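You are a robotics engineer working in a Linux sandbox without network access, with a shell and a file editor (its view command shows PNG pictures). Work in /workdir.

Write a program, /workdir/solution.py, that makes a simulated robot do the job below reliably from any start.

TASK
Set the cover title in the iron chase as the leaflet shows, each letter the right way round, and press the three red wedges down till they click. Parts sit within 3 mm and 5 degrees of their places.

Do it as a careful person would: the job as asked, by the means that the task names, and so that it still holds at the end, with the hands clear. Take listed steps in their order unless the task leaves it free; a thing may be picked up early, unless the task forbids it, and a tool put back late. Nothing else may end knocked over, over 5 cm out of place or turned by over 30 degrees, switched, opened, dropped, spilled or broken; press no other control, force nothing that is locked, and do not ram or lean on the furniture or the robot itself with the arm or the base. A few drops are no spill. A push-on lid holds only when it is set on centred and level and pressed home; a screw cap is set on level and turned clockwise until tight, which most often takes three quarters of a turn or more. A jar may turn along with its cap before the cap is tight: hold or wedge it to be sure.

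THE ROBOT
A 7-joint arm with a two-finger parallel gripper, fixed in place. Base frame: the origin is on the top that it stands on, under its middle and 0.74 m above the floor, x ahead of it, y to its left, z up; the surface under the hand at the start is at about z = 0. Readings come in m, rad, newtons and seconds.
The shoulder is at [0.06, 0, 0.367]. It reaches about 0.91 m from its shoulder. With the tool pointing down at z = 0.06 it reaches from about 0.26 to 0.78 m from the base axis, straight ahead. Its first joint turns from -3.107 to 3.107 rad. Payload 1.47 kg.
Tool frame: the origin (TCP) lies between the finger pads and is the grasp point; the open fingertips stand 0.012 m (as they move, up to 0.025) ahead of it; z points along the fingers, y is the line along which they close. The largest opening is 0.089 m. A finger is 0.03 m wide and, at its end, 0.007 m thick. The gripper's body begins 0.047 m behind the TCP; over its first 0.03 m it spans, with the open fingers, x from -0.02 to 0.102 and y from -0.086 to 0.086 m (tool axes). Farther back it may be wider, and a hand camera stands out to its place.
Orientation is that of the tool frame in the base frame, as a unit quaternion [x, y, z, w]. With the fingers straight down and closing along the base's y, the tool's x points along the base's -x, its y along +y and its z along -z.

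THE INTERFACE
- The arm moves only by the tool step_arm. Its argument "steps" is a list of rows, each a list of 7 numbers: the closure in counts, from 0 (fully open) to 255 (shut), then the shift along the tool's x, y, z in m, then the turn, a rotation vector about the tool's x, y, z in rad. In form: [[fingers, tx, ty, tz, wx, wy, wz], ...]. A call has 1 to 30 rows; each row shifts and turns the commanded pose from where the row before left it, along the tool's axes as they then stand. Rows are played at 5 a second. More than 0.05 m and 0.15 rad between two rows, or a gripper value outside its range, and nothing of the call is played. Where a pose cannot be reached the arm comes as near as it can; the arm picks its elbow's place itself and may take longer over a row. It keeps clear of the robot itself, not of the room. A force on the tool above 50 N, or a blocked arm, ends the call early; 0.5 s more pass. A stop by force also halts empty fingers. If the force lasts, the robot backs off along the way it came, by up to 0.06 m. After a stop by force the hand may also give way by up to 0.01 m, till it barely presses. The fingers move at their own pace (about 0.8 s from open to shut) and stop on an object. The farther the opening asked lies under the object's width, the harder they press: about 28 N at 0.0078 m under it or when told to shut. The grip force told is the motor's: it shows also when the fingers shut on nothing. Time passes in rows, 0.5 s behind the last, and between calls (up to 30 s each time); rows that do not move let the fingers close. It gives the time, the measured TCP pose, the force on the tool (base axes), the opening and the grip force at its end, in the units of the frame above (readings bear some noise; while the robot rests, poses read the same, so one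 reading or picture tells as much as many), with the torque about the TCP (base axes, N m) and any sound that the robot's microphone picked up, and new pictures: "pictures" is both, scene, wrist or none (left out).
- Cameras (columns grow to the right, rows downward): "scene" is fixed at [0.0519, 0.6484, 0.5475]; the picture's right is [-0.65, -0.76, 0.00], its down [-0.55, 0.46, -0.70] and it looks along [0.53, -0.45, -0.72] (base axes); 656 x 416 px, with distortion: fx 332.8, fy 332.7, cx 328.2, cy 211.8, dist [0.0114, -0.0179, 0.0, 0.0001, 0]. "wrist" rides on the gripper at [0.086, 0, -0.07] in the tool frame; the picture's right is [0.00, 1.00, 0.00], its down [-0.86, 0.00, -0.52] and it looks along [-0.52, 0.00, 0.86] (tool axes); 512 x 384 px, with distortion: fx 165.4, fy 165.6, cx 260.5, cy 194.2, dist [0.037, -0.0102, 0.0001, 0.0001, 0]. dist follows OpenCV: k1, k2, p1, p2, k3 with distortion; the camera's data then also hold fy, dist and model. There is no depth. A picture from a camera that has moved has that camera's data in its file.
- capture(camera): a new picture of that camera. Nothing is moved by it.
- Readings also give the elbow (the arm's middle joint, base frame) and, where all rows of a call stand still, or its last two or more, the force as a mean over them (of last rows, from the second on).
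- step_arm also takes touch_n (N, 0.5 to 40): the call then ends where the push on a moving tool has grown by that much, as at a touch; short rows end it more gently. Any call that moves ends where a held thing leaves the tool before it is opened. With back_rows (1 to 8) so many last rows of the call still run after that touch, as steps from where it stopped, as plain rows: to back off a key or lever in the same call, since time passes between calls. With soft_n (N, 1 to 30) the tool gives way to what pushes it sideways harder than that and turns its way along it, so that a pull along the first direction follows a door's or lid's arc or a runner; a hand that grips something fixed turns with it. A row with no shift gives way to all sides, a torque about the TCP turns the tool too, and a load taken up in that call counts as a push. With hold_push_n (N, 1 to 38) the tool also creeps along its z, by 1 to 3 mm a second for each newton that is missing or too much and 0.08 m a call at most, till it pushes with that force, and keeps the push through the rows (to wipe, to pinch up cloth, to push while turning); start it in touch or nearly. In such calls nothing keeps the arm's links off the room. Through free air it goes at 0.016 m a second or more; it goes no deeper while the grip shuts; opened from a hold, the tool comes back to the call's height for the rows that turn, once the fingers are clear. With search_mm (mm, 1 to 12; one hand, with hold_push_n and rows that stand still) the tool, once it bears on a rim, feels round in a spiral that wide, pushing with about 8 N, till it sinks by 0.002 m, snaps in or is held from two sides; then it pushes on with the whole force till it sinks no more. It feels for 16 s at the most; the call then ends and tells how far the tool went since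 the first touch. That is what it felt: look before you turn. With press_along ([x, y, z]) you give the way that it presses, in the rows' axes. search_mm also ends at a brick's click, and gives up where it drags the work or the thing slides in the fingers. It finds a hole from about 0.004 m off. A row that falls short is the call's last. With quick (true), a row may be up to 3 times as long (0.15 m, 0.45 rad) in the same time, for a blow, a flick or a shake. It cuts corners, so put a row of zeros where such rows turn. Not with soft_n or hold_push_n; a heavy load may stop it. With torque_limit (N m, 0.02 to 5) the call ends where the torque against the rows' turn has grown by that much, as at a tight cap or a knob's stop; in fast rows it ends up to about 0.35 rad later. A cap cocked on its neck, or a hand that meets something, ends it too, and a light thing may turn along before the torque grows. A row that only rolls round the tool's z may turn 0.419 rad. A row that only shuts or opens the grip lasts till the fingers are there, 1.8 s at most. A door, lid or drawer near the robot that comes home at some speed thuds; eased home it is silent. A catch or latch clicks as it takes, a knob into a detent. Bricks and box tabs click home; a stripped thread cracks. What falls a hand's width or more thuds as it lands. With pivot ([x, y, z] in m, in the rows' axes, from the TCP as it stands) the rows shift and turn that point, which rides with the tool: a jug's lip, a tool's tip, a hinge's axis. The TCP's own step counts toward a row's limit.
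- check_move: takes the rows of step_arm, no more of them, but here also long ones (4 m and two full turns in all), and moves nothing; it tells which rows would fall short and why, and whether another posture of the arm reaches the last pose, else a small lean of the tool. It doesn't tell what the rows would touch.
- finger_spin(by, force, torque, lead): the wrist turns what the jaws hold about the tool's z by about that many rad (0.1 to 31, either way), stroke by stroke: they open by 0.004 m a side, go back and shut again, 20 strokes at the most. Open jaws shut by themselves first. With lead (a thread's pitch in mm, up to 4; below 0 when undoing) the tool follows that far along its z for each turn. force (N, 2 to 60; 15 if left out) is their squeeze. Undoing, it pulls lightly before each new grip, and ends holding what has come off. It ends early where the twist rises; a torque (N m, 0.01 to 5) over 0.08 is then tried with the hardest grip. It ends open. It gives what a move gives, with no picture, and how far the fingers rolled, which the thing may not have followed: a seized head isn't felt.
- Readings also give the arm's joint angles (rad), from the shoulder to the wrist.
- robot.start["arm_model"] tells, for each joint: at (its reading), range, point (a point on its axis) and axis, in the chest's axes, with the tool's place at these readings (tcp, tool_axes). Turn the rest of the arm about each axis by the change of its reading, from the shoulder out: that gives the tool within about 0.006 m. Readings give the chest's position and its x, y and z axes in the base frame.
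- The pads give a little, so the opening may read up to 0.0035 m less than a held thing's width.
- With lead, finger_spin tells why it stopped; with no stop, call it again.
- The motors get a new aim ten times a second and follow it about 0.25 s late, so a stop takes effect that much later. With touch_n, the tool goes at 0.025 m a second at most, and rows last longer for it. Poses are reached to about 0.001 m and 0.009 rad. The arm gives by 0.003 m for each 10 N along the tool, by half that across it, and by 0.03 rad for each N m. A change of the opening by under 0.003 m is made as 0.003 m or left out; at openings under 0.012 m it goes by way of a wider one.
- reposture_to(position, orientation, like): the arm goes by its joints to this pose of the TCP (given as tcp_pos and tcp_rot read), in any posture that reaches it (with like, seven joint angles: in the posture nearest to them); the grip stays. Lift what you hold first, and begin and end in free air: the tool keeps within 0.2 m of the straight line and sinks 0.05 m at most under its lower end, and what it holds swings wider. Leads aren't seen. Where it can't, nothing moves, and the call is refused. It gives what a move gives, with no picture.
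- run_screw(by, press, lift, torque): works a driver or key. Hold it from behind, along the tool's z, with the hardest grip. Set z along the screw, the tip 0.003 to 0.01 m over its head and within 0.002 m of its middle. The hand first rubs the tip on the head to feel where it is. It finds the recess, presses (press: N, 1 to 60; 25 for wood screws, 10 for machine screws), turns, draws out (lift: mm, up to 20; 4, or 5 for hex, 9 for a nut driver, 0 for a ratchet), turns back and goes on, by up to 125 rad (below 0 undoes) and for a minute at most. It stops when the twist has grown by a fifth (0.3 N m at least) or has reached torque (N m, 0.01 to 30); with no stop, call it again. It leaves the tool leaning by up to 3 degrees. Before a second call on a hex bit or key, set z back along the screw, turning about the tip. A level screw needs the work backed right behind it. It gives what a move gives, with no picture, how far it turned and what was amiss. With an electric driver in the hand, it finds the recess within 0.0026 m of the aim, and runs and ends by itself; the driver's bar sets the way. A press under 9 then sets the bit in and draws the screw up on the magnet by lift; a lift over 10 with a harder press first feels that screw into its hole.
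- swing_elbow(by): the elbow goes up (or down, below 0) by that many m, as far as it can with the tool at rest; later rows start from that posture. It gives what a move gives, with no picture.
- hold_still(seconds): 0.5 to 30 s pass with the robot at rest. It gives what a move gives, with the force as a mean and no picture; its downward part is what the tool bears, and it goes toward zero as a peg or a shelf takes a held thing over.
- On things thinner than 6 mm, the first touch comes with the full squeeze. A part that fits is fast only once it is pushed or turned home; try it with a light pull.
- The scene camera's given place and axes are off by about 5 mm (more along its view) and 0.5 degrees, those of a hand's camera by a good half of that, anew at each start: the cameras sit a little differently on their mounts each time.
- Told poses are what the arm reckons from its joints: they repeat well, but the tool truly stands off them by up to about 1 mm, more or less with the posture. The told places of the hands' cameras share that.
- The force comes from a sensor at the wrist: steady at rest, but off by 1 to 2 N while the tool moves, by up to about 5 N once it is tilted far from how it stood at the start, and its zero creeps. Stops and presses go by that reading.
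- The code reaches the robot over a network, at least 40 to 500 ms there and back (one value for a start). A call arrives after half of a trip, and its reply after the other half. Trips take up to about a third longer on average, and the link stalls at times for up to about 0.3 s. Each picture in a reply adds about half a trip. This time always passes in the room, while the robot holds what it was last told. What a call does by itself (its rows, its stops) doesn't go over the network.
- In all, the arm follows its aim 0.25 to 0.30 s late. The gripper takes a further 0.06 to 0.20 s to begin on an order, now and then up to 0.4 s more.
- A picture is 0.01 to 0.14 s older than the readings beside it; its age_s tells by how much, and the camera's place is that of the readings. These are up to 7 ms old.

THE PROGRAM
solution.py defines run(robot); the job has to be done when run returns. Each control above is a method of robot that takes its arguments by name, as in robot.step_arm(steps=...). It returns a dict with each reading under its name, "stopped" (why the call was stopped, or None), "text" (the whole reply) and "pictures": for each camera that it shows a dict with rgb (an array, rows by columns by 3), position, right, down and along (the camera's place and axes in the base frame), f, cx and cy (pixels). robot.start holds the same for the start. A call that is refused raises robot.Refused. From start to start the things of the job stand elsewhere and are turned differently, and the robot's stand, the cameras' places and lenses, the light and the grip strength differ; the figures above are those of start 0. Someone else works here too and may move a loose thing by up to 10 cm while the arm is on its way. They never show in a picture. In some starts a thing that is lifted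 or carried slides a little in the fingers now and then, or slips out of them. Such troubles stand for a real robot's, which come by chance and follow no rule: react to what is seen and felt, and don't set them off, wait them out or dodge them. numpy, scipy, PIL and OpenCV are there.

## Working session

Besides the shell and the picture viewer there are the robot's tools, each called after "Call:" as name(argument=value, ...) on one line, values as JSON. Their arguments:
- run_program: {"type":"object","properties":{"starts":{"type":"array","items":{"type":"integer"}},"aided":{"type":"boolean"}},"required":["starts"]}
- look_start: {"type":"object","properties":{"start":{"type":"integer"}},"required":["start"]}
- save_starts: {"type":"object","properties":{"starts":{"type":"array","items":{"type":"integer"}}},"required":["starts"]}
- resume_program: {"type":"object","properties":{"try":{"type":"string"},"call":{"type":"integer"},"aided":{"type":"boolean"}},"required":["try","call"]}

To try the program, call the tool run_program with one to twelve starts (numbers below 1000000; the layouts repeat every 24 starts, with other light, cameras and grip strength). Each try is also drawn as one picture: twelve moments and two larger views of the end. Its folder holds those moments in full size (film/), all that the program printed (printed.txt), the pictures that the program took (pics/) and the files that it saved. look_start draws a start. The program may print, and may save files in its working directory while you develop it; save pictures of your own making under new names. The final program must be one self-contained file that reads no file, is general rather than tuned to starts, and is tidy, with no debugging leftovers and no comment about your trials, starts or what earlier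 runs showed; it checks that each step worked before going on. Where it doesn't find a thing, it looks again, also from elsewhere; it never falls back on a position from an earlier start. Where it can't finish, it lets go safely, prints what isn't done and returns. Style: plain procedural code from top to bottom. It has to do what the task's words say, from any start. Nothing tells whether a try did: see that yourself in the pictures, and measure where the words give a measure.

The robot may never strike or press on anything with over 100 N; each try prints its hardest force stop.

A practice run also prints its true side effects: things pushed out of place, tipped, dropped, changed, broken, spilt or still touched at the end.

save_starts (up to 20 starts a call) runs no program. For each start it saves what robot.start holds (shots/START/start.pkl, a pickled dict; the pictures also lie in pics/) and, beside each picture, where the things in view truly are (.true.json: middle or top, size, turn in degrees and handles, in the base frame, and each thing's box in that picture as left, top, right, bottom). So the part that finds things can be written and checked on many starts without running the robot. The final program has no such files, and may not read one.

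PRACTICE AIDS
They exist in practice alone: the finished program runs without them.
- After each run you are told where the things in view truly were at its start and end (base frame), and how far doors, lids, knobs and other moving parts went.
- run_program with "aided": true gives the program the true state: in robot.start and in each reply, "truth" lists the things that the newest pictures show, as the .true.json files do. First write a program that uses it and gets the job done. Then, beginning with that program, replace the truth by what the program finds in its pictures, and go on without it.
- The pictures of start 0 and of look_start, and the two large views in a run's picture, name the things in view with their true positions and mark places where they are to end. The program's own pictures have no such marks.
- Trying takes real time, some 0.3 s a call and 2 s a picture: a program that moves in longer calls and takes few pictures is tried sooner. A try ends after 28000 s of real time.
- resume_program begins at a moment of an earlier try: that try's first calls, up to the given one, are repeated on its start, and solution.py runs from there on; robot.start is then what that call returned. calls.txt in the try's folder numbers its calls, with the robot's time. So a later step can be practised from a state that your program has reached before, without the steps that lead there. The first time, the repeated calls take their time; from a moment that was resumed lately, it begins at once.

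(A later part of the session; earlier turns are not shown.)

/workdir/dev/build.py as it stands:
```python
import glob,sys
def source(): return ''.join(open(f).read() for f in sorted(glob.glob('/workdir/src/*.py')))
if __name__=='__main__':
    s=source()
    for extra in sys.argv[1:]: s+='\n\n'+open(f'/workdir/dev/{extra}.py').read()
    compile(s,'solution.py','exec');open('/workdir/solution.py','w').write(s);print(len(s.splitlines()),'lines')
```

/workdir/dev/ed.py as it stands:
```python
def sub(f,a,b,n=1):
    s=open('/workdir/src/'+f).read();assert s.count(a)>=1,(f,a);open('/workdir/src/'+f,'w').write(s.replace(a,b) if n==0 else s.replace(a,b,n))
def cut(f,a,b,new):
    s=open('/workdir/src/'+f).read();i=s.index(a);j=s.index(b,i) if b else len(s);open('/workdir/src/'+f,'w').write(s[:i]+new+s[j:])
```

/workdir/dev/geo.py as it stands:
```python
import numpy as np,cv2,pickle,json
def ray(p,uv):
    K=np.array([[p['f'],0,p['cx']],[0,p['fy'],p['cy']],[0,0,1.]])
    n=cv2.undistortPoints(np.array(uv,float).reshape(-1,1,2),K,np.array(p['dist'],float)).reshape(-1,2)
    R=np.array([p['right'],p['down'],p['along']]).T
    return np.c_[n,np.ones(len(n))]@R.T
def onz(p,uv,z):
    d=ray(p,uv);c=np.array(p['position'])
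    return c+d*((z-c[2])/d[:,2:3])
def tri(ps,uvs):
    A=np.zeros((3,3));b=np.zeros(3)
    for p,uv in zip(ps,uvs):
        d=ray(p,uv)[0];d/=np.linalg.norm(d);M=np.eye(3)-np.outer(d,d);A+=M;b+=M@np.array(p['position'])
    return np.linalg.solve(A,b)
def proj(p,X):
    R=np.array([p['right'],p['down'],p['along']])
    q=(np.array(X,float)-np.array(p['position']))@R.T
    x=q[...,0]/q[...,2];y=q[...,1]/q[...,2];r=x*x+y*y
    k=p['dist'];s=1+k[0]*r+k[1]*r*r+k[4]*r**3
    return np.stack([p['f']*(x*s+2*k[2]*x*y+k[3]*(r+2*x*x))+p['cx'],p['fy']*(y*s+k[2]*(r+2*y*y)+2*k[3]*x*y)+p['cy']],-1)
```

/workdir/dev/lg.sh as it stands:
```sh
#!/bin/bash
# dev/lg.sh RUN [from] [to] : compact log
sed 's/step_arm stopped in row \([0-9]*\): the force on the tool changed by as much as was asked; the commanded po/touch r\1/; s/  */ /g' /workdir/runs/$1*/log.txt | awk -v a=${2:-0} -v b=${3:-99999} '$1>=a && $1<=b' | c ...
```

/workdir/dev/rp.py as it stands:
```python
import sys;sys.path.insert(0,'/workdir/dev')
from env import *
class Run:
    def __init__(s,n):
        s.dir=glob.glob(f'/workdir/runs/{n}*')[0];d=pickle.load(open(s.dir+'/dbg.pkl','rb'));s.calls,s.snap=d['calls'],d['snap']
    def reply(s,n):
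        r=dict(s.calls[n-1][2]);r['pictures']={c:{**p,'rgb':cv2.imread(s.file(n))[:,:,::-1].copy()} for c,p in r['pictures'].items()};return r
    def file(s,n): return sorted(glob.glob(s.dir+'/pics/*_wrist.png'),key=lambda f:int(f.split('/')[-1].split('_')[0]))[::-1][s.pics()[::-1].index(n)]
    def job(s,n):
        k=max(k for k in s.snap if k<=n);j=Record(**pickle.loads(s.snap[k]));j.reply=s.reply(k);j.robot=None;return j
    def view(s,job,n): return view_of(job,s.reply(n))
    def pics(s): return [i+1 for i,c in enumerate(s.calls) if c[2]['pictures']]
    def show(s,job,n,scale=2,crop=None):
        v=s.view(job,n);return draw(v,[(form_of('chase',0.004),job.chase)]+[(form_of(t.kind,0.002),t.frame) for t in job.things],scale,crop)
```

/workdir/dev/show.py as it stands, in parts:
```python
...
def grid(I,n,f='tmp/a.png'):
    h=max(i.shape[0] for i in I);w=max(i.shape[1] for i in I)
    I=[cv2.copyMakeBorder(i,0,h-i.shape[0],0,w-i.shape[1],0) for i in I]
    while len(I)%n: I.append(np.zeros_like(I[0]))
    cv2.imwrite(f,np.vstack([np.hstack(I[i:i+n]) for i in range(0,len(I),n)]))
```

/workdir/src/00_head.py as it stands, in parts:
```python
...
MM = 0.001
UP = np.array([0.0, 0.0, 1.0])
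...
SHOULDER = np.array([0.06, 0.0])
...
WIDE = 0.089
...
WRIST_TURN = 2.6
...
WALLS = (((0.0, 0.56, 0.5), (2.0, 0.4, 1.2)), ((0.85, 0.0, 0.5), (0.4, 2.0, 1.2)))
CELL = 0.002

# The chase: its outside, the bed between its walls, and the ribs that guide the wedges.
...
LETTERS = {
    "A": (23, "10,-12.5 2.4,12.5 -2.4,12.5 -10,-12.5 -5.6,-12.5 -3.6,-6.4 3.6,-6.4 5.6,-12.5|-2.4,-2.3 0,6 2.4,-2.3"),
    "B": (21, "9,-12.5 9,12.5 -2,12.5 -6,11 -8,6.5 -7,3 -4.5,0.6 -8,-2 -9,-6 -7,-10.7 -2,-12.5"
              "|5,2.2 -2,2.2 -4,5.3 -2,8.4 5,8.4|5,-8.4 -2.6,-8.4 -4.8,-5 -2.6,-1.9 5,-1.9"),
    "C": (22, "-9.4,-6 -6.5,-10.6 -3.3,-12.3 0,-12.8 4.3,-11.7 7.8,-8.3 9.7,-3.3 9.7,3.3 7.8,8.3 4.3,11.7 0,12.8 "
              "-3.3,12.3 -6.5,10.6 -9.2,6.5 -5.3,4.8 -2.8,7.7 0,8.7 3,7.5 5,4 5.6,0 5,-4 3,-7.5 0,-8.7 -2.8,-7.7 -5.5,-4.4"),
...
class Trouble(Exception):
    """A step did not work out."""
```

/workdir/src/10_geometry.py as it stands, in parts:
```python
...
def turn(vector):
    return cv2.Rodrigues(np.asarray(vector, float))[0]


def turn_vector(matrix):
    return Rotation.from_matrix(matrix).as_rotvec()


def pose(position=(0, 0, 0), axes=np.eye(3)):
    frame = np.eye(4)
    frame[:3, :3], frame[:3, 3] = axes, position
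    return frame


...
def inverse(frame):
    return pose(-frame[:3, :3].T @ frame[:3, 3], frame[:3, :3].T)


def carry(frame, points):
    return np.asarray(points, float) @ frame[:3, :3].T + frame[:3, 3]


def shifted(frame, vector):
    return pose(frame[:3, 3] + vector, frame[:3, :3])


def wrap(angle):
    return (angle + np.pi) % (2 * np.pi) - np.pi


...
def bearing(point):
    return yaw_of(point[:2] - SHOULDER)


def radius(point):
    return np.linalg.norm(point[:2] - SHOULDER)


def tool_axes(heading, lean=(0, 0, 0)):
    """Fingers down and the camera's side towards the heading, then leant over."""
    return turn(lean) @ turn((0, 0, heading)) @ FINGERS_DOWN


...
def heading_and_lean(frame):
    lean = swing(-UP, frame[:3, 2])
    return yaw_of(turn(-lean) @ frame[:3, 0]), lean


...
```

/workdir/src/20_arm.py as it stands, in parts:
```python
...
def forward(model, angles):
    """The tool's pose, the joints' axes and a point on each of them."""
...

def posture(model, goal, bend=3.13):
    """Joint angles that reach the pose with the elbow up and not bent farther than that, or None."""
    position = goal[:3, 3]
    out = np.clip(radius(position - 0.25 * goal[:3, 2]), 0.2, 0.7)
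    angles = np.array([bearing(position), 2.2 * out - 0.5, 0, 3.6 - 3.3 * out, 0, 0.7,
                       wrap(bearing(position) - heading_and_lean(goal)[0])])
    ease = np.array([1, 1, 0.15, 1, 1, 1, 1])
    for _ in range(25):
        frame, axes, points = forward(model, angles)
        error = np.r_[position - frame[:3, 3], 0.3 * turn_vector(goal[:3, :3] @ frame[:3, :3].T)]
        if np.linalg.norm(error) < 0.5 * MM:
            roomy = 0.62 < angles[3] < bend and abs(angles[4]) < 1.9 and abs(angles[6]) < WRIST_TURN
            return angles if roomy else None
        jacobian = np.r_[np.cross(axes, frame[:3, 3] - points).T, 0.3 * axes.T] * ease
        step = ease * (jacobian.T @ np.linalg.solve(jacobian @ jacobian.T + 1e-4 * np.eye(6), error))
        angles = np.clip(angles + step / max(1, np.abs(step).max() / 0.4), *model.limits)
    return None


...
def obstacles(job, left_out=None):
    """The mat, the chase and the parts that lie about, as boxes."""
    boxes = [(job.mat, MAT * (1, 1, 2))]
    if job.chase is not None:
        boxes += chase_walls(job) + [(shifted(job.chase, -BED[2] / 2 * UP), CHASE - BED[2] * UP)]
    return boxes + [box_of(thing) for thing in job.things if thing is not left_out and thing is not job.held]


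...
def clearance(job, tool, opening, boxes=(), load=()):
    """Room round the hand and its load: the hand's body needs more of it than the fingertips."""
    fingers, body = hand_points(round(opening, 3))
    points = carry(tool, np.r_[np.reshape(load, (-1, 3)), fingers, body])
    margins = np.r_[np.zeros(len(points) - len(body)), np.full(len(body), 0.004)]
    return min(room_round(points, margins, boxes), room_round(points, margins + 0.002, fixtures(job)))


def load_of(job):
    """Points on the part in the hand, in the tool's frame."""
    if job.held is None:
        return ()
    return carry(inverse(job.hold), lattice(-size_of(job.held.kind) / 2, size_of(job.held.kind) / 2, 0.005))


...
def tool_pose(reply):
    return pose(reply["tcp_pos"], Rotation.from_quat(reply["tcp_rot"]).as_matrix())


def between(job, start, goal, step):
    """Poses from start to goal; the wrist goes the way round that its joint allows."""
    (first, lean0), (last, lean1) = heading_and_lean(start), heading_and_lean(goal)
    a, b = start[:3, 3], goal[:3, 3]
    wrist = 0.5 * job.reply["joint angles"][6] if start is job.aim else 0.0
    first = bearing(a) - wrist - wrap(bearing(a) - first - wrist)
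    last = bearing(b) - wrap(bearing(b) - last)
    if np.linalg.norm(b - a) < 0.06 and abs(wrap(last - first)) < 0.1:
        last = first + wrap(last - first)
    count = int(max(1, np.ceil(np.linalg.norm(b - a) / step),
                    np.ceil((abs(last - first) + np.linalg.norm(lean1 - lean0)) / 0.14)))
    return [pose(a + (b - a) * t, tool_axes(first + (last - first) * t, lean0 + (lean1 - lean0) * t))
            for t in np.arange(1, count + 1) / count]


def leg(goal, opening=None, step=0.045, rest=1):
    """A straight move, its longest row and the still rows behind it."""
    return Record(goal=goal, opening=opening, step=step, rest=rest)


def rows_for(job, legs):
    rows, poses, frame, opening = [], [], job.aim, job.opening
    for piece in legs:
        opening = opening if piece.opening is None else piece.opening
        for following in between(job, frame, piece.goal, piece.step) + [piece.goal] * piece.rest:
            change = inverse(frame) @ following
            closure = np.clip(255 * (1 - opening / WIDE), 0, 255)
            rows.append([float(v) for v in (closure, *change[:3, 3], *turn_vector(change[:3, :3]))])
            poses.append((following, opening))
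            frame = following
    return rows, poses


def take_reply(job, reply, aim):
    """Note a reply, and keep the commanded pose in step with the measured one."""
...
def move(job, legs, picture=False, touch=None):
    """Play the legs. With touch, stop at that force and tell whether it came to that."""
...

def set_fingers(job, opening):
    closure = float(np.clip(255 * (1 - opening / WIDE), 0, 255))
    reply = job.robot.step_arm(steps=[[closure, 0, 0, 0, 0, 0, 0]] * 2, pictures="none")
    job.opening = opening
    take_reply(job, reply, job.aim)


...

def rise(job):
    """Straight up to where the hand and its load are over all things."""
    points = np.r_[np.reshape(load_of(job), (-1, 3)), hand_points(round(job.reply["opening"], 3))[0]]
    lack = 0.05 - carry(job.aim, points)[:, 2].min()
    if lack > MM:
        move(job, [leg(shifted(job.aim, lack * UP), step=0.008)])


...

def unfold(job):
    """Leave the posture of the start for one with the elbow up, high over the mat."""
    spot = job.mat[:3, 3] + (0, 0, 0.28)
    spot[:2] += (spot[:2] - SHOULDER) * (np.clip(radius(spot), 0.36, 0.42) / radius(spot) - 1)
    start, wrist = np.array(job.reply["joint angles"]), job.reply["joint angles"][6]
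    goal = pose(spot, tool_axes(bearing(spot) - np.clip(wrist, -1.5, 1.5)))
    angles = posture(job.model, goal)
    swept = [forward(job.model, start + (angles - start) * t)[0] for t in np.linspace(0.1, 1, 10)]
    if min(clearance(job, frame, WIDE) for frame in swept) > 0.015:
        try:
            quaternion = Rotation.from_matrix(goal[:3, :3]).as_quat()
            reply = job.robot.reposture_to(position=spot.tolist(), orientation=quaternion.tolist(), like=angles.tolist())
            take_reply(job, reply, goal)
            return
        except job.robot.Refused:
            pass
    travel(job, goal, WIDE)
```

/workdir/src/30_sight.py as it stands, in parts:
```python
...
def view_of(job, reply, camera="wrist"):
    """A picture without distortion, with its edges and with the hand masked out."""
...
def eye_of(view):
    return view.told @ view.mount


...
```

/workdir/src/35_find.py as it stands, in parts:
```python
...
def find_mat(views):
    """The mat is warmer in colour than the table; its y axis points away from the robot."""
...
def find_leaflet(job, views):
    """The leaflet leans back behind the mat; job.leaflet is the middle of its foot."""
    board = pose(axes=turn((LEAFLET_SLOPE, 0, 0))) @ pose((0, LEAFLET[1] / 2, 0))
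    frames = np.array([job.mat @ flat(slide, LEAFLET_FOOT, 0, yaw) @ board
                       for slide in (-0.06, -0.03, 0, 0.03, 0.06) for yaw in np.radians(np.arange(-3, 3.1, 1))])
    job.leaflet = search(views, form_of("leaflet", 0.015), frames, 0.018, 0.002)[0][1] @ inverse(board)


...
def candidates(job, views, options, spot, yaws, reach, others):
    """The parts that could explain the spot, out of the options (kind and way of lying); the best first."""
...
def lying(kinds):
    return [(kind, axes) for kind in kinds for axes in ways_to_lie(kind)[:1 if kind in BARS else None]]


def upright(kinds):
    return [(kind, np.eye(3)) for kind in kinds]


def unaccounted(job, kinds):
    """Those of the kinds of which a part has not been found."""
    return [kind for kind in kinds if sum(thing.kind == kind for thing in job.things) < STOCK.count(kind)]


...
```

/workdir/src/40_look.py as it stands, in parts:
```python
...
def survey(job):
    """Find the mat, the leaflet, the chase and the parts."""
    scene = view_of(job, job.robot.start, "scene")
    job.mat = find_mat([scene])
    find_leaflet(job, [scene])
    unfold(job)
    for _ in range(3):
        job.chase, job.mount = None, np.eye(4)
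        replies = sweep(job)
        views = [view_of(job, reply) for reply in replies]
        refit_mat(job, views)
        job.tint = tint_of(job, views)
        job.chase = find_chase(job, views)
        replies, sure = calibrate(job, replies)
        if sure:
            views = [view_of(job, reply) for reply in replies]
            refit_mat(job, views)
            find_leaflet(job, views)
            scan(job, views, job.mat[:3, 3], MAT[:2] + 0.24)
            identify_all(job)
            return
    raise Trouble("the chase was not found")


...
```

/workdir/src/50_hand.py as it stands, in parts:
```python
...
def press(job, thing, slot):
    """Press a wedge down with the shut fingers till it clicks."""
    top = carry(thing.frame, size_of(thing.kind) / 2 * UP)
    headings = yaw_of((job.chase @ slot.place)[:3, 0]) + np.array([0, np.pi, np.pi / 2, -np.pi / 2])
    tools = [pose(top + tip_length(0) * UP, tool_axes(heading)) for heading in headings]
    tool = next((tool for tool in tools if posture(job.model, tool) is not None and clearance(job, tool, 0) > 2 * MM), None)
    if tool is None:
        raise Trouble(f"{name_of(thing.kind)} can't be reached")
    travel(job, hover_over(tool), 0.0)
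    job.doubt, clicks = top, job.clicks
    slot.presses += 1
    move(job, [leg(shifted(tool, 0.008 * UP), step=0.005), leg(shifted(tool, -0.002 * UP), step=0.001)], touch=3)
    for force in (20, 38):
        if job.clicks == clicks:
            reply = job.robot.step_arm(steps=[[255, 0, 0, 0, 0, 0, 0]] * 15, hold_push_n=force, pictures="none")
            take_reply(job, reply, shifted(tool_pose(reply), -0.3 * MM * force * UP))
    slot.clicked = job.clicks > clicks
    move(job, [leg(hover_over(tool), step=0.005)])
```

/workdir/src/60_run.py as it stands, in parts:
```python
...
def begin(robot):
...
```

```bash
cd /workdir && cp -r src tmp/src_018 && cat > tmp/e1.py <<'E'
from ed import *
f='20_arm.py'
sub(f,'''def posture(model, goal, bend=3.13):
    """Joint angles that reach the pose with the elbow up and not bent farther than that, or None."""''','''def posture(model, goal, bend=3.12, twist=WRIST_TURN):
    """Joint angles that reach the pose with the elbow up and no more bend in it or twist in the wrist, or None."""''')
sub(f,'abs(angles[6]) < WRIST_TURN\n            return','abs(angles[6]) < twist\n            return')
cut(f,'def between(job','def leg(','''def between(start, goal, step):
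    """Poses on the straight way from start to goal."""
    shift, spin = goal[:3, 3] - start[:3, 3], turn_vector(goal[:3, :3] @ start[:3, :3].T)
    count = int(max(1, np.ceil(np.linalg.norm(shift) / step), np.ceil(np.linalg.norm(spin) / 0.1)))
    return [pose(start[:3, 3] + shift * t, turn(spin * t) @ start[:3, :3]) for t in np.arange(1, count + 1) / count]


''')
sub(f,'between(job, frame, piece.goal, piece.step)','between(frame, piece.goal, piece.step)')
cut(f,'def set_fingers','def rise(','''def set_fingers(job, opening, picture=False):
    row = [float(np.clip(255 * (1 - opening / WIDE), 0, 255)), 0, 0, 0, 0, 0, 0]
    reply = job.robot.step_arm(steps=[row] * (1 + (opening != job.opening)), pictures="wrist" if picture else "none")
    job.opening = opening
    take_reply(job, reply, job.aim)


def roomier(job, frame, draw, lift):
    """The pose, lifted and drawn away from the robot's stand and the walls."""
    inward = carry(job.mat, [np.clip(carry(inverse(job.mat), frame[:3, 3])[0], -0.3, 0.3), 0, 0])
    inward[:2] += (inward[:2] - SHOULDER) * max(0, 0.33 / radius(inward) - 1)
    way = (inward - frame[:3, 3]) * [1, 1, 0]
    return shifted(frame, way * min(1, draw / max(np.linalg.norm(way), MM)) + lift * UP)


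def arc(start, goal):
    """Poses round the robot from start to goal; the wrist goes the way that its joint allows."""
    ends = [np.r_[bearing(frame[:3, 3]), radius(frame[:3, 3]), frame[2, 3], lean,
                  np.clip(wrap(bearing(frame[:3, 3]) - heading), -WRIST_TURN, WRIST_TURN)]
            for frame in (start, goal) for heading, lean in [heading_and_lean(frame)]]
    return [pose((*(SHOULDER + out * np.array([np.cos(angle), np.sin(angle)])), z), tool_axes(angle - wrist, lean))
            for angle, out, z, *lean, wrist in np.linspace(*ends, 5)]


def route(job, goal):
    """Stops, with their joint angles, by which the hand gets to the goal through free air; None if there are none."""
    boxes, load, opening = obstacles(job) + [(pose(), CLUTTER)], load_of(job), job.reply["opening"]
    least = min(0.008, *(clearance(job, frame, opening, boxes, load) - 2 * MM for frame in (job.aim, goal)))

    def is_free(start, end):
        count = int(np.linalg.norm((end - start) * (20, 20, 20, 16, 10, 10, 6))) + 3
        return end is not None and all(clearance(job, forward(job.model, angles)[0], opening, boxes, load) > least
                                       for angles in np.linspace(start, end, count)[1:-1])

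    for draw, lift in ((0, 0.03), (0.06, 0.05), (0.06, 0), (0, 0.10), (0.12, 0.10), (0.06, 0.16)):
        frames = arc(*(roomier(job, frame, draw, lift) for frame in (job.aim, goal))) + [goal]
        ahead = [(frame, posture(job.model, frame, 3.15, 3.0)) for frame in frames]
        if ahead[-1][1] is None:
            raise Trouble("a pose is out of reach")
        ahead, stops = [stop for stop in ahead if stop[1] is not None], [(job.aim, np.array(job.reply["joint angles"]))]
        while ahead:
            index = next((i for i in range(len(ahead))[::-1] if is_free(stops[-1][1], ahead[i][1])), None)
            if index is None:
                break
            stops.append(ahead[index])
            ahead = ahead[index + 1:]
        if not ahead:
            return stops[1:]
    return None


def travel(job, goal, opening=None, picture=False):
    """Go to a pose above the things on the bench. The arm goes by its joints, and so keeps its elbow up."""
    opening = job.opening if opening is None else opening
    if opening < job.opening:
        set_fingers(job, opening)
    stops = route(job, goal)
    for _ in range(3):
        if stops is None:
            move(job, [leg(roomier(job, job.aim, 0.04, 0.05), step=0.015)])
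            stops = route(job, goal)
    if stops is None:
        raise Trouble("there is no free way for the hand")
    for frame, angles in stops:
        try:
            reply = job.robot.reposture_to(position=frame[:3, 3].tolist(), like=angles.tolist(),
                                           orientation=Rotation.from_matrix(frame[:3, :3]).as_quat().tolist())
        except job.robot.Refused:
            raise Trouble("the arm refuses a pose") from None
        take_reply(job, reply, tool_pose(reply) if reply["stopped"] else frame)
        if reply["stopped"]:
            raise Trouble(reply["stopped"])
    if picture or opening != job.opening:
        set_fingers(job, opening, picture)


''')
sub(f,'return end is not None and all(clearance(job, forward(job.model, angles)[0], opening, boxes, load) > least\n                                       for','return all(clearance(job, forward(job.model, angles)[0], opening, boxes, load) > least\n                   for')
cut(f,'\n\ndef unfold',None,'')
sub('40_look.py','    unfold(job)\n','')
sub('00_head.py','CELL = 0.002\n','CLUTTER = np.array([3.0, 3.0, 0.066])\nCELL = 0.002\n')
sub('50_hand.py','''    slot.presses += 1
    move(job, [leg(shifted(tool, 0.008 * UP), step=0.005), leg(shifted(tool, -0.002 * UP), step=0.001)], touch=3)
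''','''    move(job, [leg(shifted(tool, 0.008 * UP), step=0.005), leg(shifted(tool, -0.002 * UP), step=0.001)], touch=3)
    slot.presses += 1
''')
E
PYTHONPATH=dev python tmp/e1.py
cat > dev/exp3.py <<'E'
def run(robot):
    np.set_printoptions(precision=2, suppress=True, linewidth=200)
    job = begin(robot)
    scene = view_of(job, robot.start, "scene"); job.mat = find_mat([scene]); find_leaflet(job, [scene])
    rng = np.random.default_rng(1)
    log = open('log.txt', 'w', buffering=1)
    class R:
        Refused = robot.Refused
        def step_arm(s, **k): return robot.step_arm(**k)
        def reposture_to(s, **k):
            try: r = robot.reposture_to(**k)
            except robot.Refused as e: print('   refused', e, file=log); raise
            print('   like', np.array(k['like']), 'err', np.array(r['joint angles']) - k['like'], r['stopped'], file=log); return r
    job.robot = R()
    n = 0
    while n < 40:
        b, r = rng.uniform(-0.4, 1.6), rng.choice([rng.uniform(0.19, 0.28), rng.uniform(0.2, 0.78)])
        p = np.r_[SHOULDER + r * np.array([np.cos(b), np.sin(b)]), 0.082]
        lean = rng.choice([0, 0, 0.5, 1.0]) * turn((0, 0, rng.uniform(0, 7)))[:, 0]
        goal = pose(p, tool_axes(b - rng.uniform(-2.6, 2.6), lean))
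        if posture(job.model, goal) is None or clearance(job, goal, 0.04, [(pose(), CLUTTER)]) < 0.002: continue
        n += 1; t = job.reply['time_s']
        print(n, 'r %.2f lean %.1f' % (r, np.linalg.norm(lean)), file=log)
        try:
            travel(job, goal, 0.04)
            q = np.array(job.reply['joint angles'])
            down = shifted(goal, -0.02 * UP)
            if np.linalg.norm(lean) == 0 and clearance(job, down, 0.04) > 0.002: move(job, [leg(down, step=0.005), leg(goal, step=0.01)])
            print('   t %.1f' % (job.reply['time_s'] - t), 'drift', np.array(job.reply['joint angles']) - q, file=log)
        except Trouble as e: print('   TROUBLE', e, file=log)
E
python dev/build.py exp3
```

```text
1941 lines
```

Call:
run_program(starts=[56])

```text
start 56: the program ran to its end; ended at 202 s after 72 calls; force stops 0; side effects: none; picture: runs/020_start56/film.png
truly, at the start (base frame, m): iron chase middle [0.3, 0.29, 0.014], turned -90.0 degrees; letter n block middle [0.176, 0.407, 0.018], turned -150.0 degrees; letter e block middle [0.293, 0.526, 0.018], turned 157.0 degrees; letter d block middle [0.409, 0.386, 0.018], turned -102.0 degrees; letter r block middle [0.352, 0.636, 0.018], turned -82.0 degrees; letter a block middle [0.467, 0.598, 0.018], turned 120.0 degrees; letter g block middle [0.158, 0.591, 0.018], turned 173.0 degrees; flower block middle [0.398, 0.221, 0.018], turned -176.0 degrees; letter y block middle [0.339, 0.457, 0.018], turned -121.0 degrees; letter r block middle [0.261, 0.419, 0.018], turned 177.0 degrees; letter a block middle [0.161, 0.485, 0.018], turned 144.0 degrees; letter i block middle [0.388, 0.483, 0.018], turned 14.0 degrees; letter d block middle [0.239, 0.603, 0.018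], turned -28.0 degrees; flower block middle [0.358, 0.148, 0.018], turned 108.0 degrees; long bar middle [0.452, 0.097, 0.015], turned 73.0 degrees; long bar middle [0.3, 0.061, 0.015], turned 101.0 degrees
truly, at the end (base frame, m): iron chase middle [0.3, 0.29, 0.014], turned -90.0 degrees; letter n block middle [0.176, 0.407, 0.018], turned -150.0 degrees; letter e block middle [0.293, 0.526, 0.018], turned 157.0 degrees; letter d block middle [0.409, 0.386, 0.018], turned -102.0 degrees; letter r block middle [0.352, 0.636, 0.018], turned -82.0 degrees; letter a block middle [0.467, 0.598, 0.018], turned 120.0 degrees; letter g block middle [0.158, 0.591, 0.018], turned 173.0 degrees; flower block middle [0.398, 0.221, 0.018], turned -176.0 degrees; letter y block middle [0.339, 0.457, 0.018], turned -121.0 degrees; letter r block middle [0.261, 0.419, 0.018], turned 177.0 degrees; letter a block middle [0.161, 0.485, 0.018], turned 144.0 degrees; letter i block middle [0.388, 0.483, 0.018], turned 14.0 degrees; letter d block middle [0.239, 0.603, 0.018], turned -28.0 degrees; flower block middle [0.358, 0.148, 0.018], turned 108.0 degrees; long bar middle [0.448, -0.003, 0.015], turned 73.0 degrees; long bar middle [0.3, 0.061, 0.015], turned 101.0 degrees
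```

```bash
cd /workdir; sed 's/  */ /g' runs/020_start56/log.txt | cut -c1-130 | head -150
```

```text
1 r 0.26 lean 0.0
 like [ 0.26 0.04 -0. 2.97 -0. 0.13 -0.5 ] err [ 0.11 -0. -0.1 0. 0.02 0. -0.01] None
 t 8.7 drift [ 0.01 0. -0.01 0. 0. -0. -0.01]
2 r 0.51 lean 0.0
 like [ 1.52 0.56 -0. 2.06 -0. 0.52 2.44] err [ 0. 0. -0. -0. 0.01 0. -0.01] None
 t 6.8 drift [ 0. 0. -0. 0. 0. -0. -0.]
3 r 0.24 lean 0.0
 like [-0.32 -0.02 -0. 3.05 -0. 0.11 1.83] err [ 0.12 -0. -0.11 0. 0.01 -0. -0.01] None
 t 5.5 drift [-0.13 0. 0.13 -0. 0.01 0. -0.01]
4 r 0.54 lean 0.0
 like [ 1.39 0.63 -0. 1.94 -0. 0.58 2.18] err [ 0. 0. -0. -0. -0. -0. 0.] None
 t 5.3 drift [ 0. -0.01 0. 0. 0. 0. -0. ]
5 r 0.43 lean 0.0
 like [ 0.98 0.38 -0. 2.39 -0. 0.37 -0.41] err [-0.03 0. 0.03 0. -0.03 -0. 0.02] None
 t 6.4 drift [-0. -0. 0. 0. -0. -0. 0.01]
6 r 0.62 lean 0.0
 like [ 0.77 0.84 -0. 1.54 -0. 0.76 -0.69] err [-0.04 0. 0.05 -0. -0.05 0. 0.03] None
 t 1.8 drift [0. 0. 0. 0. 0. 0. 0.]
7 r 0.24 lean 0.0
 like [ 0.98 -0.02 -0. 3.06 -0. 0.11 -1.91] err [-0.04 -0. 0.05 0.01 0.01 -0.01 -0. ] None
 t 2.5 drift [0. 0. 0. 0. 0. 0. 0.]
8 r 0.37 lean 1.0
 like [ 1.09 -0.1 -0.01 2.94 0.78 0.35 -1.91] err [-0.01 0. 0.02 -0. 0.01 -0. -0.01] None
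 like [ 1.08 0.02 -0. 2.8 1.2 0.53 -1.65] err [-0.01 0. 0. -0. 0. 0. -0. ] None
 like [ 1.08 0.44 0. 2.58 1.7 0.98 -0.88] err [ 0.01 0. -0.01 -0. -0.01 0. 0. ] None
 t 5.0 drift [0. 0. 0. 0. 0. 0. 0.]
9 r 0.50 lean 0.0
 like [ 1.07 0.29 0.02 2.49 1.39 0.74 -0.05] err [ 0.07 0. -0.07 -0. 0.01 0.02 -0. ] None
 like [ 0.85 0.53 -0. 2.11 -0. 0.5 2.29] err [ 0.02 -0. -0.02 0. 0.02 -0.01 -0.01] None
 t 7.8 drift [ 0. -0. -0. 0. 0. -0. -0.]
10 r 0.24 lean 0.0
 like [ 0.36 -0.02 -0. 3.06 -0. 0.11 -1.12] err [-0.05 0. 0.06 0. 0.04 -0. -0.03] None
 t 7.1 drift [ 0. -0. 0. 0. 0. 0.01 0. ]
11 r 0.26 lean 0.0
 like [ 0.32 0.03 -0. 2.98 -0. 0.13 -0.12] err [-0.05 0. 0.05 0. 0.01 0. -0.01] None
 t 4.6 drift [-0.01 -0. 0.01 0. -0. -0. -0. ]
12 r 0.21 lean 0.5
 like [-0.37 0.16 0. 2.73 0.07 0.75 2.25] err [ 0.07 0. -0.07 -0. 0.02 0. -0. ] None
 t 3.5 drift [0. 0. 0. 0. 0. 0. 0.]
13 r 0.28 lean 0.5
 like [ 0.02 0.3 -0. 2.49 -0.22 0.83 -1.61] err [-0.05 0.01 0.05 -0.01 -0.02 0.01 0.02] None
 t 5.2 drift [0. 0. 0. 0. 0. 0. 0.]
14 r 0.25 lean 0.5
 like [-0.06 0.25 -0. 2.59 -0.21 0.79 -0.94] err [ 0. 0. -0. -0. 0. 0. -0.] None
 t 1.6 drift [0. 0. 0. 0. 0. 0. 0.]
15 r 0.25 lean 0.0
 like [ 0.46 0.01 -0. 3. -0. 0.12 -2.17] err [-0.08 -0. 0.08 0. -0.01 -0. 0.01] None
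 t 4.9 drift [-0.03 0. 0.02 -0. -0. -0. 0. ]
16 r 0.29 lean 0.0
 like [ 0.94 0.11 -0. 2.86 -0. 0.17 2.41] err [ 0.04 -0. -0.04 -0. 0.01 0. -0.01] None
 t 8.7 drift [ 0. -0. -0. 0. 0. 0. -0.]
17 r 0.69 lean 0.0
 like [ 1.53 1.08 -0. 1.09 -0. 0.97 0.31] err [-0.01 0. 0.02 -0. -0.02 0. 0.01] None
 t 5.7 drift [-0. 0. 0.01 -0.01 0. 0.01 0. ]
18 r 0.43 lean 1.0
 like [ 1.28 0.5 -0.03 2.16 -1.2 0.79 1.67] err [-0.01 -0. 0.01 0. -0.01 0. -0. ] None
 like [ 1.25 0.54 -0.02 2.37 -1.59 0.97 2.29] err [-0.02 -0. 0.02 0. -0. 0.01 0. ] None
 t 4.0 drift [0. 0. 0. 0. 0. 0. 0.]
19 r 0.32 lean 0.0
 like [ 0.75 0.23 -0.01 2.59 -1.87 0.6 1.64] err [-0.01 -0. 0.01 -0. -0. 0. 0. ] None
 like [-0.27 0.16 -0. 2.77 -0. 0.21 -2.59] err [-0.03 0. 0.03 -0. -0.03 -0. 0.02] None
 t 9.9 drift [-0.01 0. 0.01 0. -0.01 0. 0.01]
20 r 0.24 lean 0.0
 like [ 0.14 -0.01 -0. 3.04 -0. 0.11 1.69] err [ 0.06 -0. -0.07 0. -0.03 -0. 0.02] None
 t 8.0 drift [ 0.01 0. -0.01 -0. 0. 0. -0. ]
21 r 0.21 lean 0.5
 like [ 0.24 0. 0.02 2.98 -1.25 0.53 1.69] err [ 0.02 0. -0.02 0. -0.01 -0. 0.01] None
 t 2.3 drift [0. 0. 0. 0. 0. 0. 0.]
22 r 0.36 lean 1.0
 like [ 0.52 0.48 -0.01 2.5 -1.42 1.01 0.79] err [-0.01 0. 0.01 0. -0. 0. -0. ] None
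 t 1.9 drift [0. 0. 0. 0. 0. 0. 0.]
23 r 0.23 lean 0.5
 like [ 0.16 -0.17 0.03 3.02 -1.21 0.53 -1.03] err [-0. -0. -0. 0.01 -0.01 -0. 0.01] None
 like [ 0.14 0.03 0.02 2.95 -1.45 0.5 -0.78] err [-0. 0. 0.01 0. 0. 0. 0. ] None
 t 4.0 drift [0. 0. 0. 0. 0. 0. 0.]
24 r 0.23 lean 0.5
 like [ 0.17 0.12 -0. 2.8 -0.68 0.65 1.8 ] err [ 0.01 -0. -0.01 0. 0. -0. -0. ] None
 t 3.8 drift [0. 0. 0. 0. 0. 0. 0.]
25 r 0.22 lean 0.0
 like [ 0.01 -0.06 -0. 3.1 -0. 0.09 2.42] err [ 0.04 0. -0.06 -0. -0.07 -0. 0.05] None
 t 4.4 drift [-0.02 -0. 0.04 0. 0.05 0. -0.03]
26 r 0.23 lean 0.5
 like [ 0.04 0.21 -0. 2.65 -0.09 0.78 -1.95] err [-0.01 -0. 0.01 0. -0. -0. 0. ] None
 t 5.7 drift [0. 0. 0. 0. 0. 0. 0.]
27 r 0.36 lean 0.0
 like [ 1.23 0.23 -0. 2.65 -0. 0.26 2.4 ] err [ 0.02 0. -0.02 -0.01 0.01 0.01 -0.01] None
 t 8.1 drift [ 0. -0. -0. 0. 0. -0. -0.]
28 r 0.61 lean 0.0
 like [ 0.89 0.81 -0. 1.59 -0. 0.74 0.22] err [-0.01 0. 0.02 -0.01 -0.02 0.01 0.01] None
 t 6.0 drift [-0. -0. 0. 0.01 -0. -0.01 -0.01]
29 r 0.44 lean 0.5
 like [ 0.89 0.66 0.01 1.85 0.16 1.12 -0.1 ] err [-0.02 -0. 0.02 0.01 -0.02 -0.01 0.01] None
 t 1.2 drift [0. 0. 0. 0. 0. 0. 0.]
30 r 0.45 lean 1.0
 like [ 0.99 0.29 0.03 2.45 1.02 0.27 -1.65] err [-0.05 0. 0.05 0. -0.02 -0.01 0.02] None
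 like [ 0.92 0.82 -0.12 2.66 -0.43 -1.34 -1.27] err [-0.01 -0. 0.02 0. 0.01 0.01 -0.01] None
 like [ 0.79 0.93 0.01 2.6 -0.41 -1.35 -1.4 ] err [-0. -0. -0. -0. -0.01 0. 0. ] None
 t 6.3 drift [0. 0. 0. 0. 0. 0. 0.]
31 r 0.35 lean 0.5
 like [ 0.67 -0.17 -0.02 2.66 1.64 0.53 -2.38] err [-0.03 -0. 0.03 -0. 0.01 0. -0. ] None
 like [-0.03 0.35 0.01 2.43 0.68 0.73 0.57] err [ 0.01 0. -0.01 -0. 0.01 0.01 -0. ] None
 t 7.4 drift [0. 0. 0. 0. 0. 0. 0.]
32 r 0.26 lean 0.0
 like [ 1.02 0.02 -0. 2.99 -0. 0.13 1.57] err [-0.08 0. 0.08 -0. -0. 0.01 0. ] None
 t 2.0 drift [0. 0. 0. 0. 0. 0. 0.]
33 r 0.44 lean 0.0
 like [ 1.18 0.41 -0. 2.34 -0. 0.4 1.3 ] err [-0.01 0. 0.01 -0. -0.01 -0. 0.01] None
 t 4.2 drift [-0. -0.01 0. 0. 0. -0. -0. ]
34 r 0.35 lean 0.5
 like [-0.03 0.36 -0.01 2.42 -0.61 0.76 -1.42] err [ 0.03 -0. -0.03 0. 0.02 -0.01 -0.01] None
 t 4.0 drift [0. 0. 0. 0. 0. 0. 0.]
35 r 0.22 lean 0.0
 like [ 0.34 -0.06 -0. 3.11 -0. 0.09 0.2 ] err [-0.09 -0. 0.12 0. 0.07 -0.01 -0.04] None
 t 5.3 drift [ 0.1 0. -0.14 0. -0.09 -0. 0.05]
36 r 0.23 lean 0.0
 like [-0.12 -0.04 -0. 3.08 -0. 0.1 -0.01] err [ 0.03 -0. -0.03 -0. 0. 0.01 -0.01] None
 t 4.0 drift [-0.01 0. 0.02 0. -0.01 -0.01 0.01]
37 r 0.39 lean 0.5
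 like [ 0.48 0.43 -0.03 2.83 0.04 -0.62 -1.93] err [ 0.04 0. -0.04 -0. -0.01 -0. 0.02] None
 t 3.0 drift [0. 0. 0. 0. 0. 0. 0.]
38 r 0.27 lean 0.5
 like [ 1.65 -0.07 0.02 2.91 -1.25 0.51 1.76] err [-0.14 -0. 0.15 0. 0. -0.01 -0. ] None
 like [ 1.64 0.1 0.01 2.85 -1.46 0.49 1.98] err [-0.15 0. 0.15 -0. -0.01 0.02 0. ] None
 t 6.1 drift [0. 0. 0. 0. 0. 0. 0.]
39 r 0.33 lean 0.0
 like [ 1.44 -0.06 0.01 2.89 -1.19 0.36 1.82] err [-0.06 -0. 0.07 0. 0.01 -0. -0.01] None
 like [ 1.18 0.18 -0. 2.74 -0. 0.22 1.32] err [-0.03 0. 0.03 -0. 0. -0. -0.01] None
 t 5.8 drift [ 0. -0. -0. 0. -0.01 0. 0. ]
40 r 0.37 lean 0.5
 like [ 0.13 0.44 -0.01 2.27 -0.47 0.85 -0.94] err [ 0.01 -0. -0.02 0. 0.01 -0.01 -0.01] None
 t 3.4 drift [0. 0. 0. 0. 0. 0. 0.]
```

```bash
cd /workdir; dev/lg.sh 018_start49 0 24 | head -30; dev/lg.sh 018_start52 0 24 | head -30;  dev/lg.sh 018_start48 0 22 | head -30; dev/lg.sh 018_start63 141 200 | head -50
```

```text
 0 0.0 survey
 1 0.0 . reposture_to [0.81, -0.2, 0.02, 2.4, 0.0, 0.94, -1.5]
 16 47.4 scan for found
 16 47.4 identify [Y [131.5 583.2 11.0] up[ 1.0 -0.0 0.0] m0.77 r0.00]
 20 82.8 forget [Y [131.5 583.2 11.0] up[ 1.0 -0.0 0.0] m0.77 r0.00]
 20 82.8 mount [ 4.3 2.0 -1.6] [0.2 0.4 0.2] missing ['Y'] 22
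 20 82.8 advance <long bar>
 20 82.8 inspect [long bar [262.8 70.3 14.7] m0.72 r0.00]
 22 94.3 refresh [0.5 0.5 0.2] [ 0.0 -0.0 -0.3]
 22 94.3 scan for ['Y'] found
 22 94.3 set_in [long bar [262.6 70.9 14.9] m0.72 r0.00] <long bar>
 23 101.1 refresh [-1.1 -0.1 0.1] [ 0.0 -0.0 -0.0]
 0 0.0 survey
 1 0.0 . reposture_to [0.72, -0.31, 0.01, 2.5, 0.0, 0.96, -1.5]
 16 54.8 scan for found
 16 54.8 identify [* [388.2 712.3 7.0] up[-1.0 0.0 0.0] m0.79 r0.00]
 21 93.6 forget [* [388.2 712.3 7.0] up[-1.0 0.0 0.0] m0.79 r0.00]
 21 93.6 mount [-1.4 2.0 -2.6] [-0.1 0.0 0.0] missing ['*', '*'] 22
 21 93.6 advance <long bar>
 21 93.6 inspect [long bar [439.6 102.7 14.8] m0.76 r0.00]
 23 105.4 refresh [0.4 0.1 0.2] [0.0 0.0 0.1]
 23 105.4 scan for ['*', '*'] found
 23 105.4 set_in [long bar [439.7 103.1 15.0] m0.76 r0.00] <long bar>
 24 112.1 refresh [-0.3 -0.3 0.0] [ 0.0 -0.0 -0.1]
 0 0.0 survey
 1 0.0 . reposture_to [0.63, -0.31, 0.0, 2.5, -0.0, 0.96, -1.5]
 16 57.1 scan for found
 16 57.1 identify [N [496.1 468.3 15.7] up[0.2 0.1 1.0] m0.64 r0.39]
 21 96.3 forget [N [496.1 468.3 15.7] up[0.2 0.1 1.0] m0.64 r0.39]
 21 96.3 mount [0.7 1.0 8.4] [-0.2 -0.3 0.2] missing [] 23
 21 96.3 advance <long bar>
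 21 96.3 inspect [long bar [278.5 -41.3 14.9] m0.73 r0.00]
 141 421.7 ! step_arm [ 0.0 0.1 -0.6] out of reach, approached as far as the arm can: row 20 (row 20: joint 5 at its end (1 is at the shoulder); short by 0.01 m and 0.087 rad)
 141 426.4 TROUBLE in travel : a pose is out of reach
 141 426.4 recover
 141 426.4 free_hand
 142 426.4 . hold_still [-0.01, 0.65, 0.82, 2.6, -3.06, 0.84, 2.24]
 144 431.6 set_down_here
 144 431.6 forget [G [394.5 338.7 65.1] m0.65 r0.50]
 147 440.6 look_round
 149 445.3 scan for ['G'] found [G [359.4 311.6 17.1] up[ 1.0 -0.0 0.0] m0.72 r0.00]
 149 445.3 identify [G [359.4 311.6 17.1] up[ 1.0 -0.0 0.0] m0.72 r0.00]
 153 463.5 forget [G [359.4 311.6 17.1] up[ 1.0 -0.0 0.0] m0.72 r0.00]
 153 463.5 advance <G>
 153 463.5 survey_again
 165 497.9 chase [-0.1 0.1 0.0] [0.0 0.0 0.1] match 0.75
 169 506.3 chase [-0.2 -0.1 -0.0] [ 0.0 -0.0 -0.1] match 0.67
 169 506.3 form lo[0.9 0.3 0.2] N[0.1 0.2 0.2] E[-0.4 0.1 0.2] D[-0.5 0.1 0.1] R[0.0 0.2 1.3] A[1.0 0.4 0.1] (6)
 169 506.3 scan for ['G'] found [G [358.7 312.0 17.2] up[-1.0 -0.0 0.0] m0.64 r0.44]
 169 506.3 identify [G [358.7 312.0 17.2] up[-1.0 -0.0 0.0] m0.64 r0.44]
 173 525.9 forget [G [358.7 312.0 17.2] up[-1.0 -0.0 0.0] m0.64 r0.44]
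 173 525.9 advance <G>
 173 525.9 survey_again
 185 560.3 chase [ 0.6 -0.2 -0.0] [-0.0 0.0 0.1] match 0.74
 189 568.7 chase [-0.3 0.2 0.0] [ 0.0 -0.0 -0.1] match 0.71
 189 568.7 form lo[0.8 0.3 0.1] N[-0.0 0.2 0.3] E[-0.5 0.2 0.2] D[-0.5 0.1 0.2] R[-0.1 0.2 1.2] A[1.0 0.4 0.1] (6)
 189 568.7 scan for ['G'] found [G [358.8 311.8 17.0] up[-1.0 -0.0 0.0] m0.64 r0.43]
 189 568.7 identify [G [358.8 311.8 17.0] up[-1.0 -0.0 0.0] m0.64 r0.43]
 193 587.9 forget [G [358.8 311.8 17.0] up[-1.0 -0.0 0.0] m0.64 r0.43]
 193 587.9 advance <G>
 193 587.9 survey_again
```

```bash
cd /workdir && export OMP_NUM_THREADS=1 OPENBLAS_NUM_THREADS=1 && cat dev/show.py && cat > tmp/i1.py <<'E'
import sys;sys.path.insert(0,'/workdir/dev')
from rp import *
ims=[]
for run,last,snap,spot in (('018_start49',20,20,(131.5,583.2,11)),('018_start52',21,21,(388.2,712.3,7)),('018_start63',153,153,(359.4,311.6,17.1))):
    R=Run(run);job=R.job(snap);spot=np.array(spot)*MM
    ns=[n for n in R.pics() if n<=last][-4:]
    views=[R.view(job,n) for n in ns]
    print(run,ns,[eye_of(v)[:3,3]-spot for v in views])
    options = upright(LETTERS) + lying(unaccounted(job, LETTERS))
    for t in candidates(job,views,options,spot,np.arange(0, 2 * np.pi, np.pi / 12), 0.008,job.things)[:6]:
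        print('  ',t.kind,t.frame[:3,3]*1e3,t.frame[2,:3],t.frame[:3,2],'m%.2f r%.2f merit %.0f off %.2f'%(t.match,t.read,t.merit,t.off_colour))
    ims+=[draw(v,[],4,(spot,280)) for v in views]
grid(ims,4)
E
python tmp/i1.py
```

```text
import sys;sys.path.insert(0,'/workdir/dev')
from geo import *
def br(im,g=0.65):
    im=im[:,:,::-1].astype(float);return (np.clip(im/np.percentile(im,99.5),0,1)**g*255).astype(np.uint8)
def grid(I,n,f='tmp/a.png'):
    h=max(i.shape[0] for i in I);w=max(i.shape[1] for i in I)
    I=[cv2.copyMakeBorder(i,0,h-i.shape[0],0,w-i.shape[1],0) for i in I]
    while len(I)%n: I.append(np.zeros_like(I[0]))
    cv2.imwrite(f,np.vstack([np.hstack(I[i:i+n]) for i in range(0,len(I),n)]))
018_start49 [17, 18, 19, 20] [array([ 0.07, -0.08,  0.13]), array([0.09, 0.06, 0.13]), array([-0.06,  0.08,  0.13]), array([-0.09, -0.06,  0.13])]
   Y [131.29 583.74  11.14] [ 1. -0.  0.] [-0.98  0.21  0.  ] m0.69 r0.44 merit 212 off 0.00
   Y [131.29 583.74  11.14] [ 1. -0.  0.] [-0.98  0.21  0.  ] m0.69 r0.44 merit 212 off 0.00
   Y [131.25 583.76  11.21] [ 1.   -0.    0.01] [-0.98  0.21  0.01] m0.69 r0.45 merit 192 off 0.00
   Y [131.25 583.76  11.21] [ 1.   -0.    0.01] [-0.98  0.21  0.01] m0.69 r0.45 merit 192 off 0.00
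   Y [131.36 583.63  11.18] [-1.  0. -0.] [-0.98  0.2  -0.  ] m0.63 r0.09 merit 151 off 0.00
   Y [131.36 583.63  11.18] [-1.  0. -0.] [-0.98  0.2  -0.  ] m0.63 r0.09 merit 151 off 0.00
018_start52 [18, 19, 20, 21] [array([ 0.03, -0.13,  0.13]), array([ 0.08, -0.  ,  0.18]), array([-0.06,  0.06,  0.17]), array([-0.12, -0.06,  0.14])]
   * [388.31 712.53   7.22] [-1.  0. -0.] [ 0.44  0.9  -0.  ] m0.72 r0.00 merit 117 off 0.00
   * [388.31 712.53   7.22] [-1.  0. -0.] [ 0.44  0.9  -0.  ] m0.72 r0.00 merit 117 off 0.00
   * [386.99 709.86   7.25] [-1. -0.  0.] [-0.44 -0.9   0.  ] m0.64 r0.01 merit 113 off 0.00
   * [388.2  712.48   7.54] [-1.    0.01 -0.01] [ 0.44  0.9  -0.01] m0.72 r0.00 merit 106 off 0.00
   * [388.2  712.48   7.54] [-1.    0.01 -0.01] [ 0.44  0.9  -0.01] m0.72 r0.00 merit 106 off 0.00
018_start63 [150, 151, 152, 153] [array([ 0.01, -0.1 ,  0.12]), array([0.1 , 0.  , 0.12]), array([-0.  ,  0.1 ,  0.12]), array([-0.1 ,  0.  ,  0.12])]
   G [359.14 312.13  17.59] [-1.  0.  0.] [-0.82 -0.57  0.  ] m0.59 r0.32 merit 163 off 0.00
   G [359.14 312.13  17.59] [-1.  0.  0.] [-0.82 -0.57  0.  ] m0.59 r0.32 merit 163 off 0.00
   G [359.17 312.12  17.62] [ 1. -0.  0.] [-0.82 -0.57  0.  ] m0.58 r0.28 merit 154 off 0.00
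   G [359.17 312.12  17.62] [ 1. -0.  0.] [-0.82 -0.57  0.  ] m0.58 r0.28 merit 154 off 0.00
   G [359.04 312.05  17.87] [-1.    0.    0.03] [-0.82 -0.57  0.03] m0.59 r0.34 merit 150 off 0.00
   G [359.04 312.05  17.87] [-1.    0.    0.03] [-0.82 -0.57  0.03] m0.59 r0.34 merit 150 off 0.00
```

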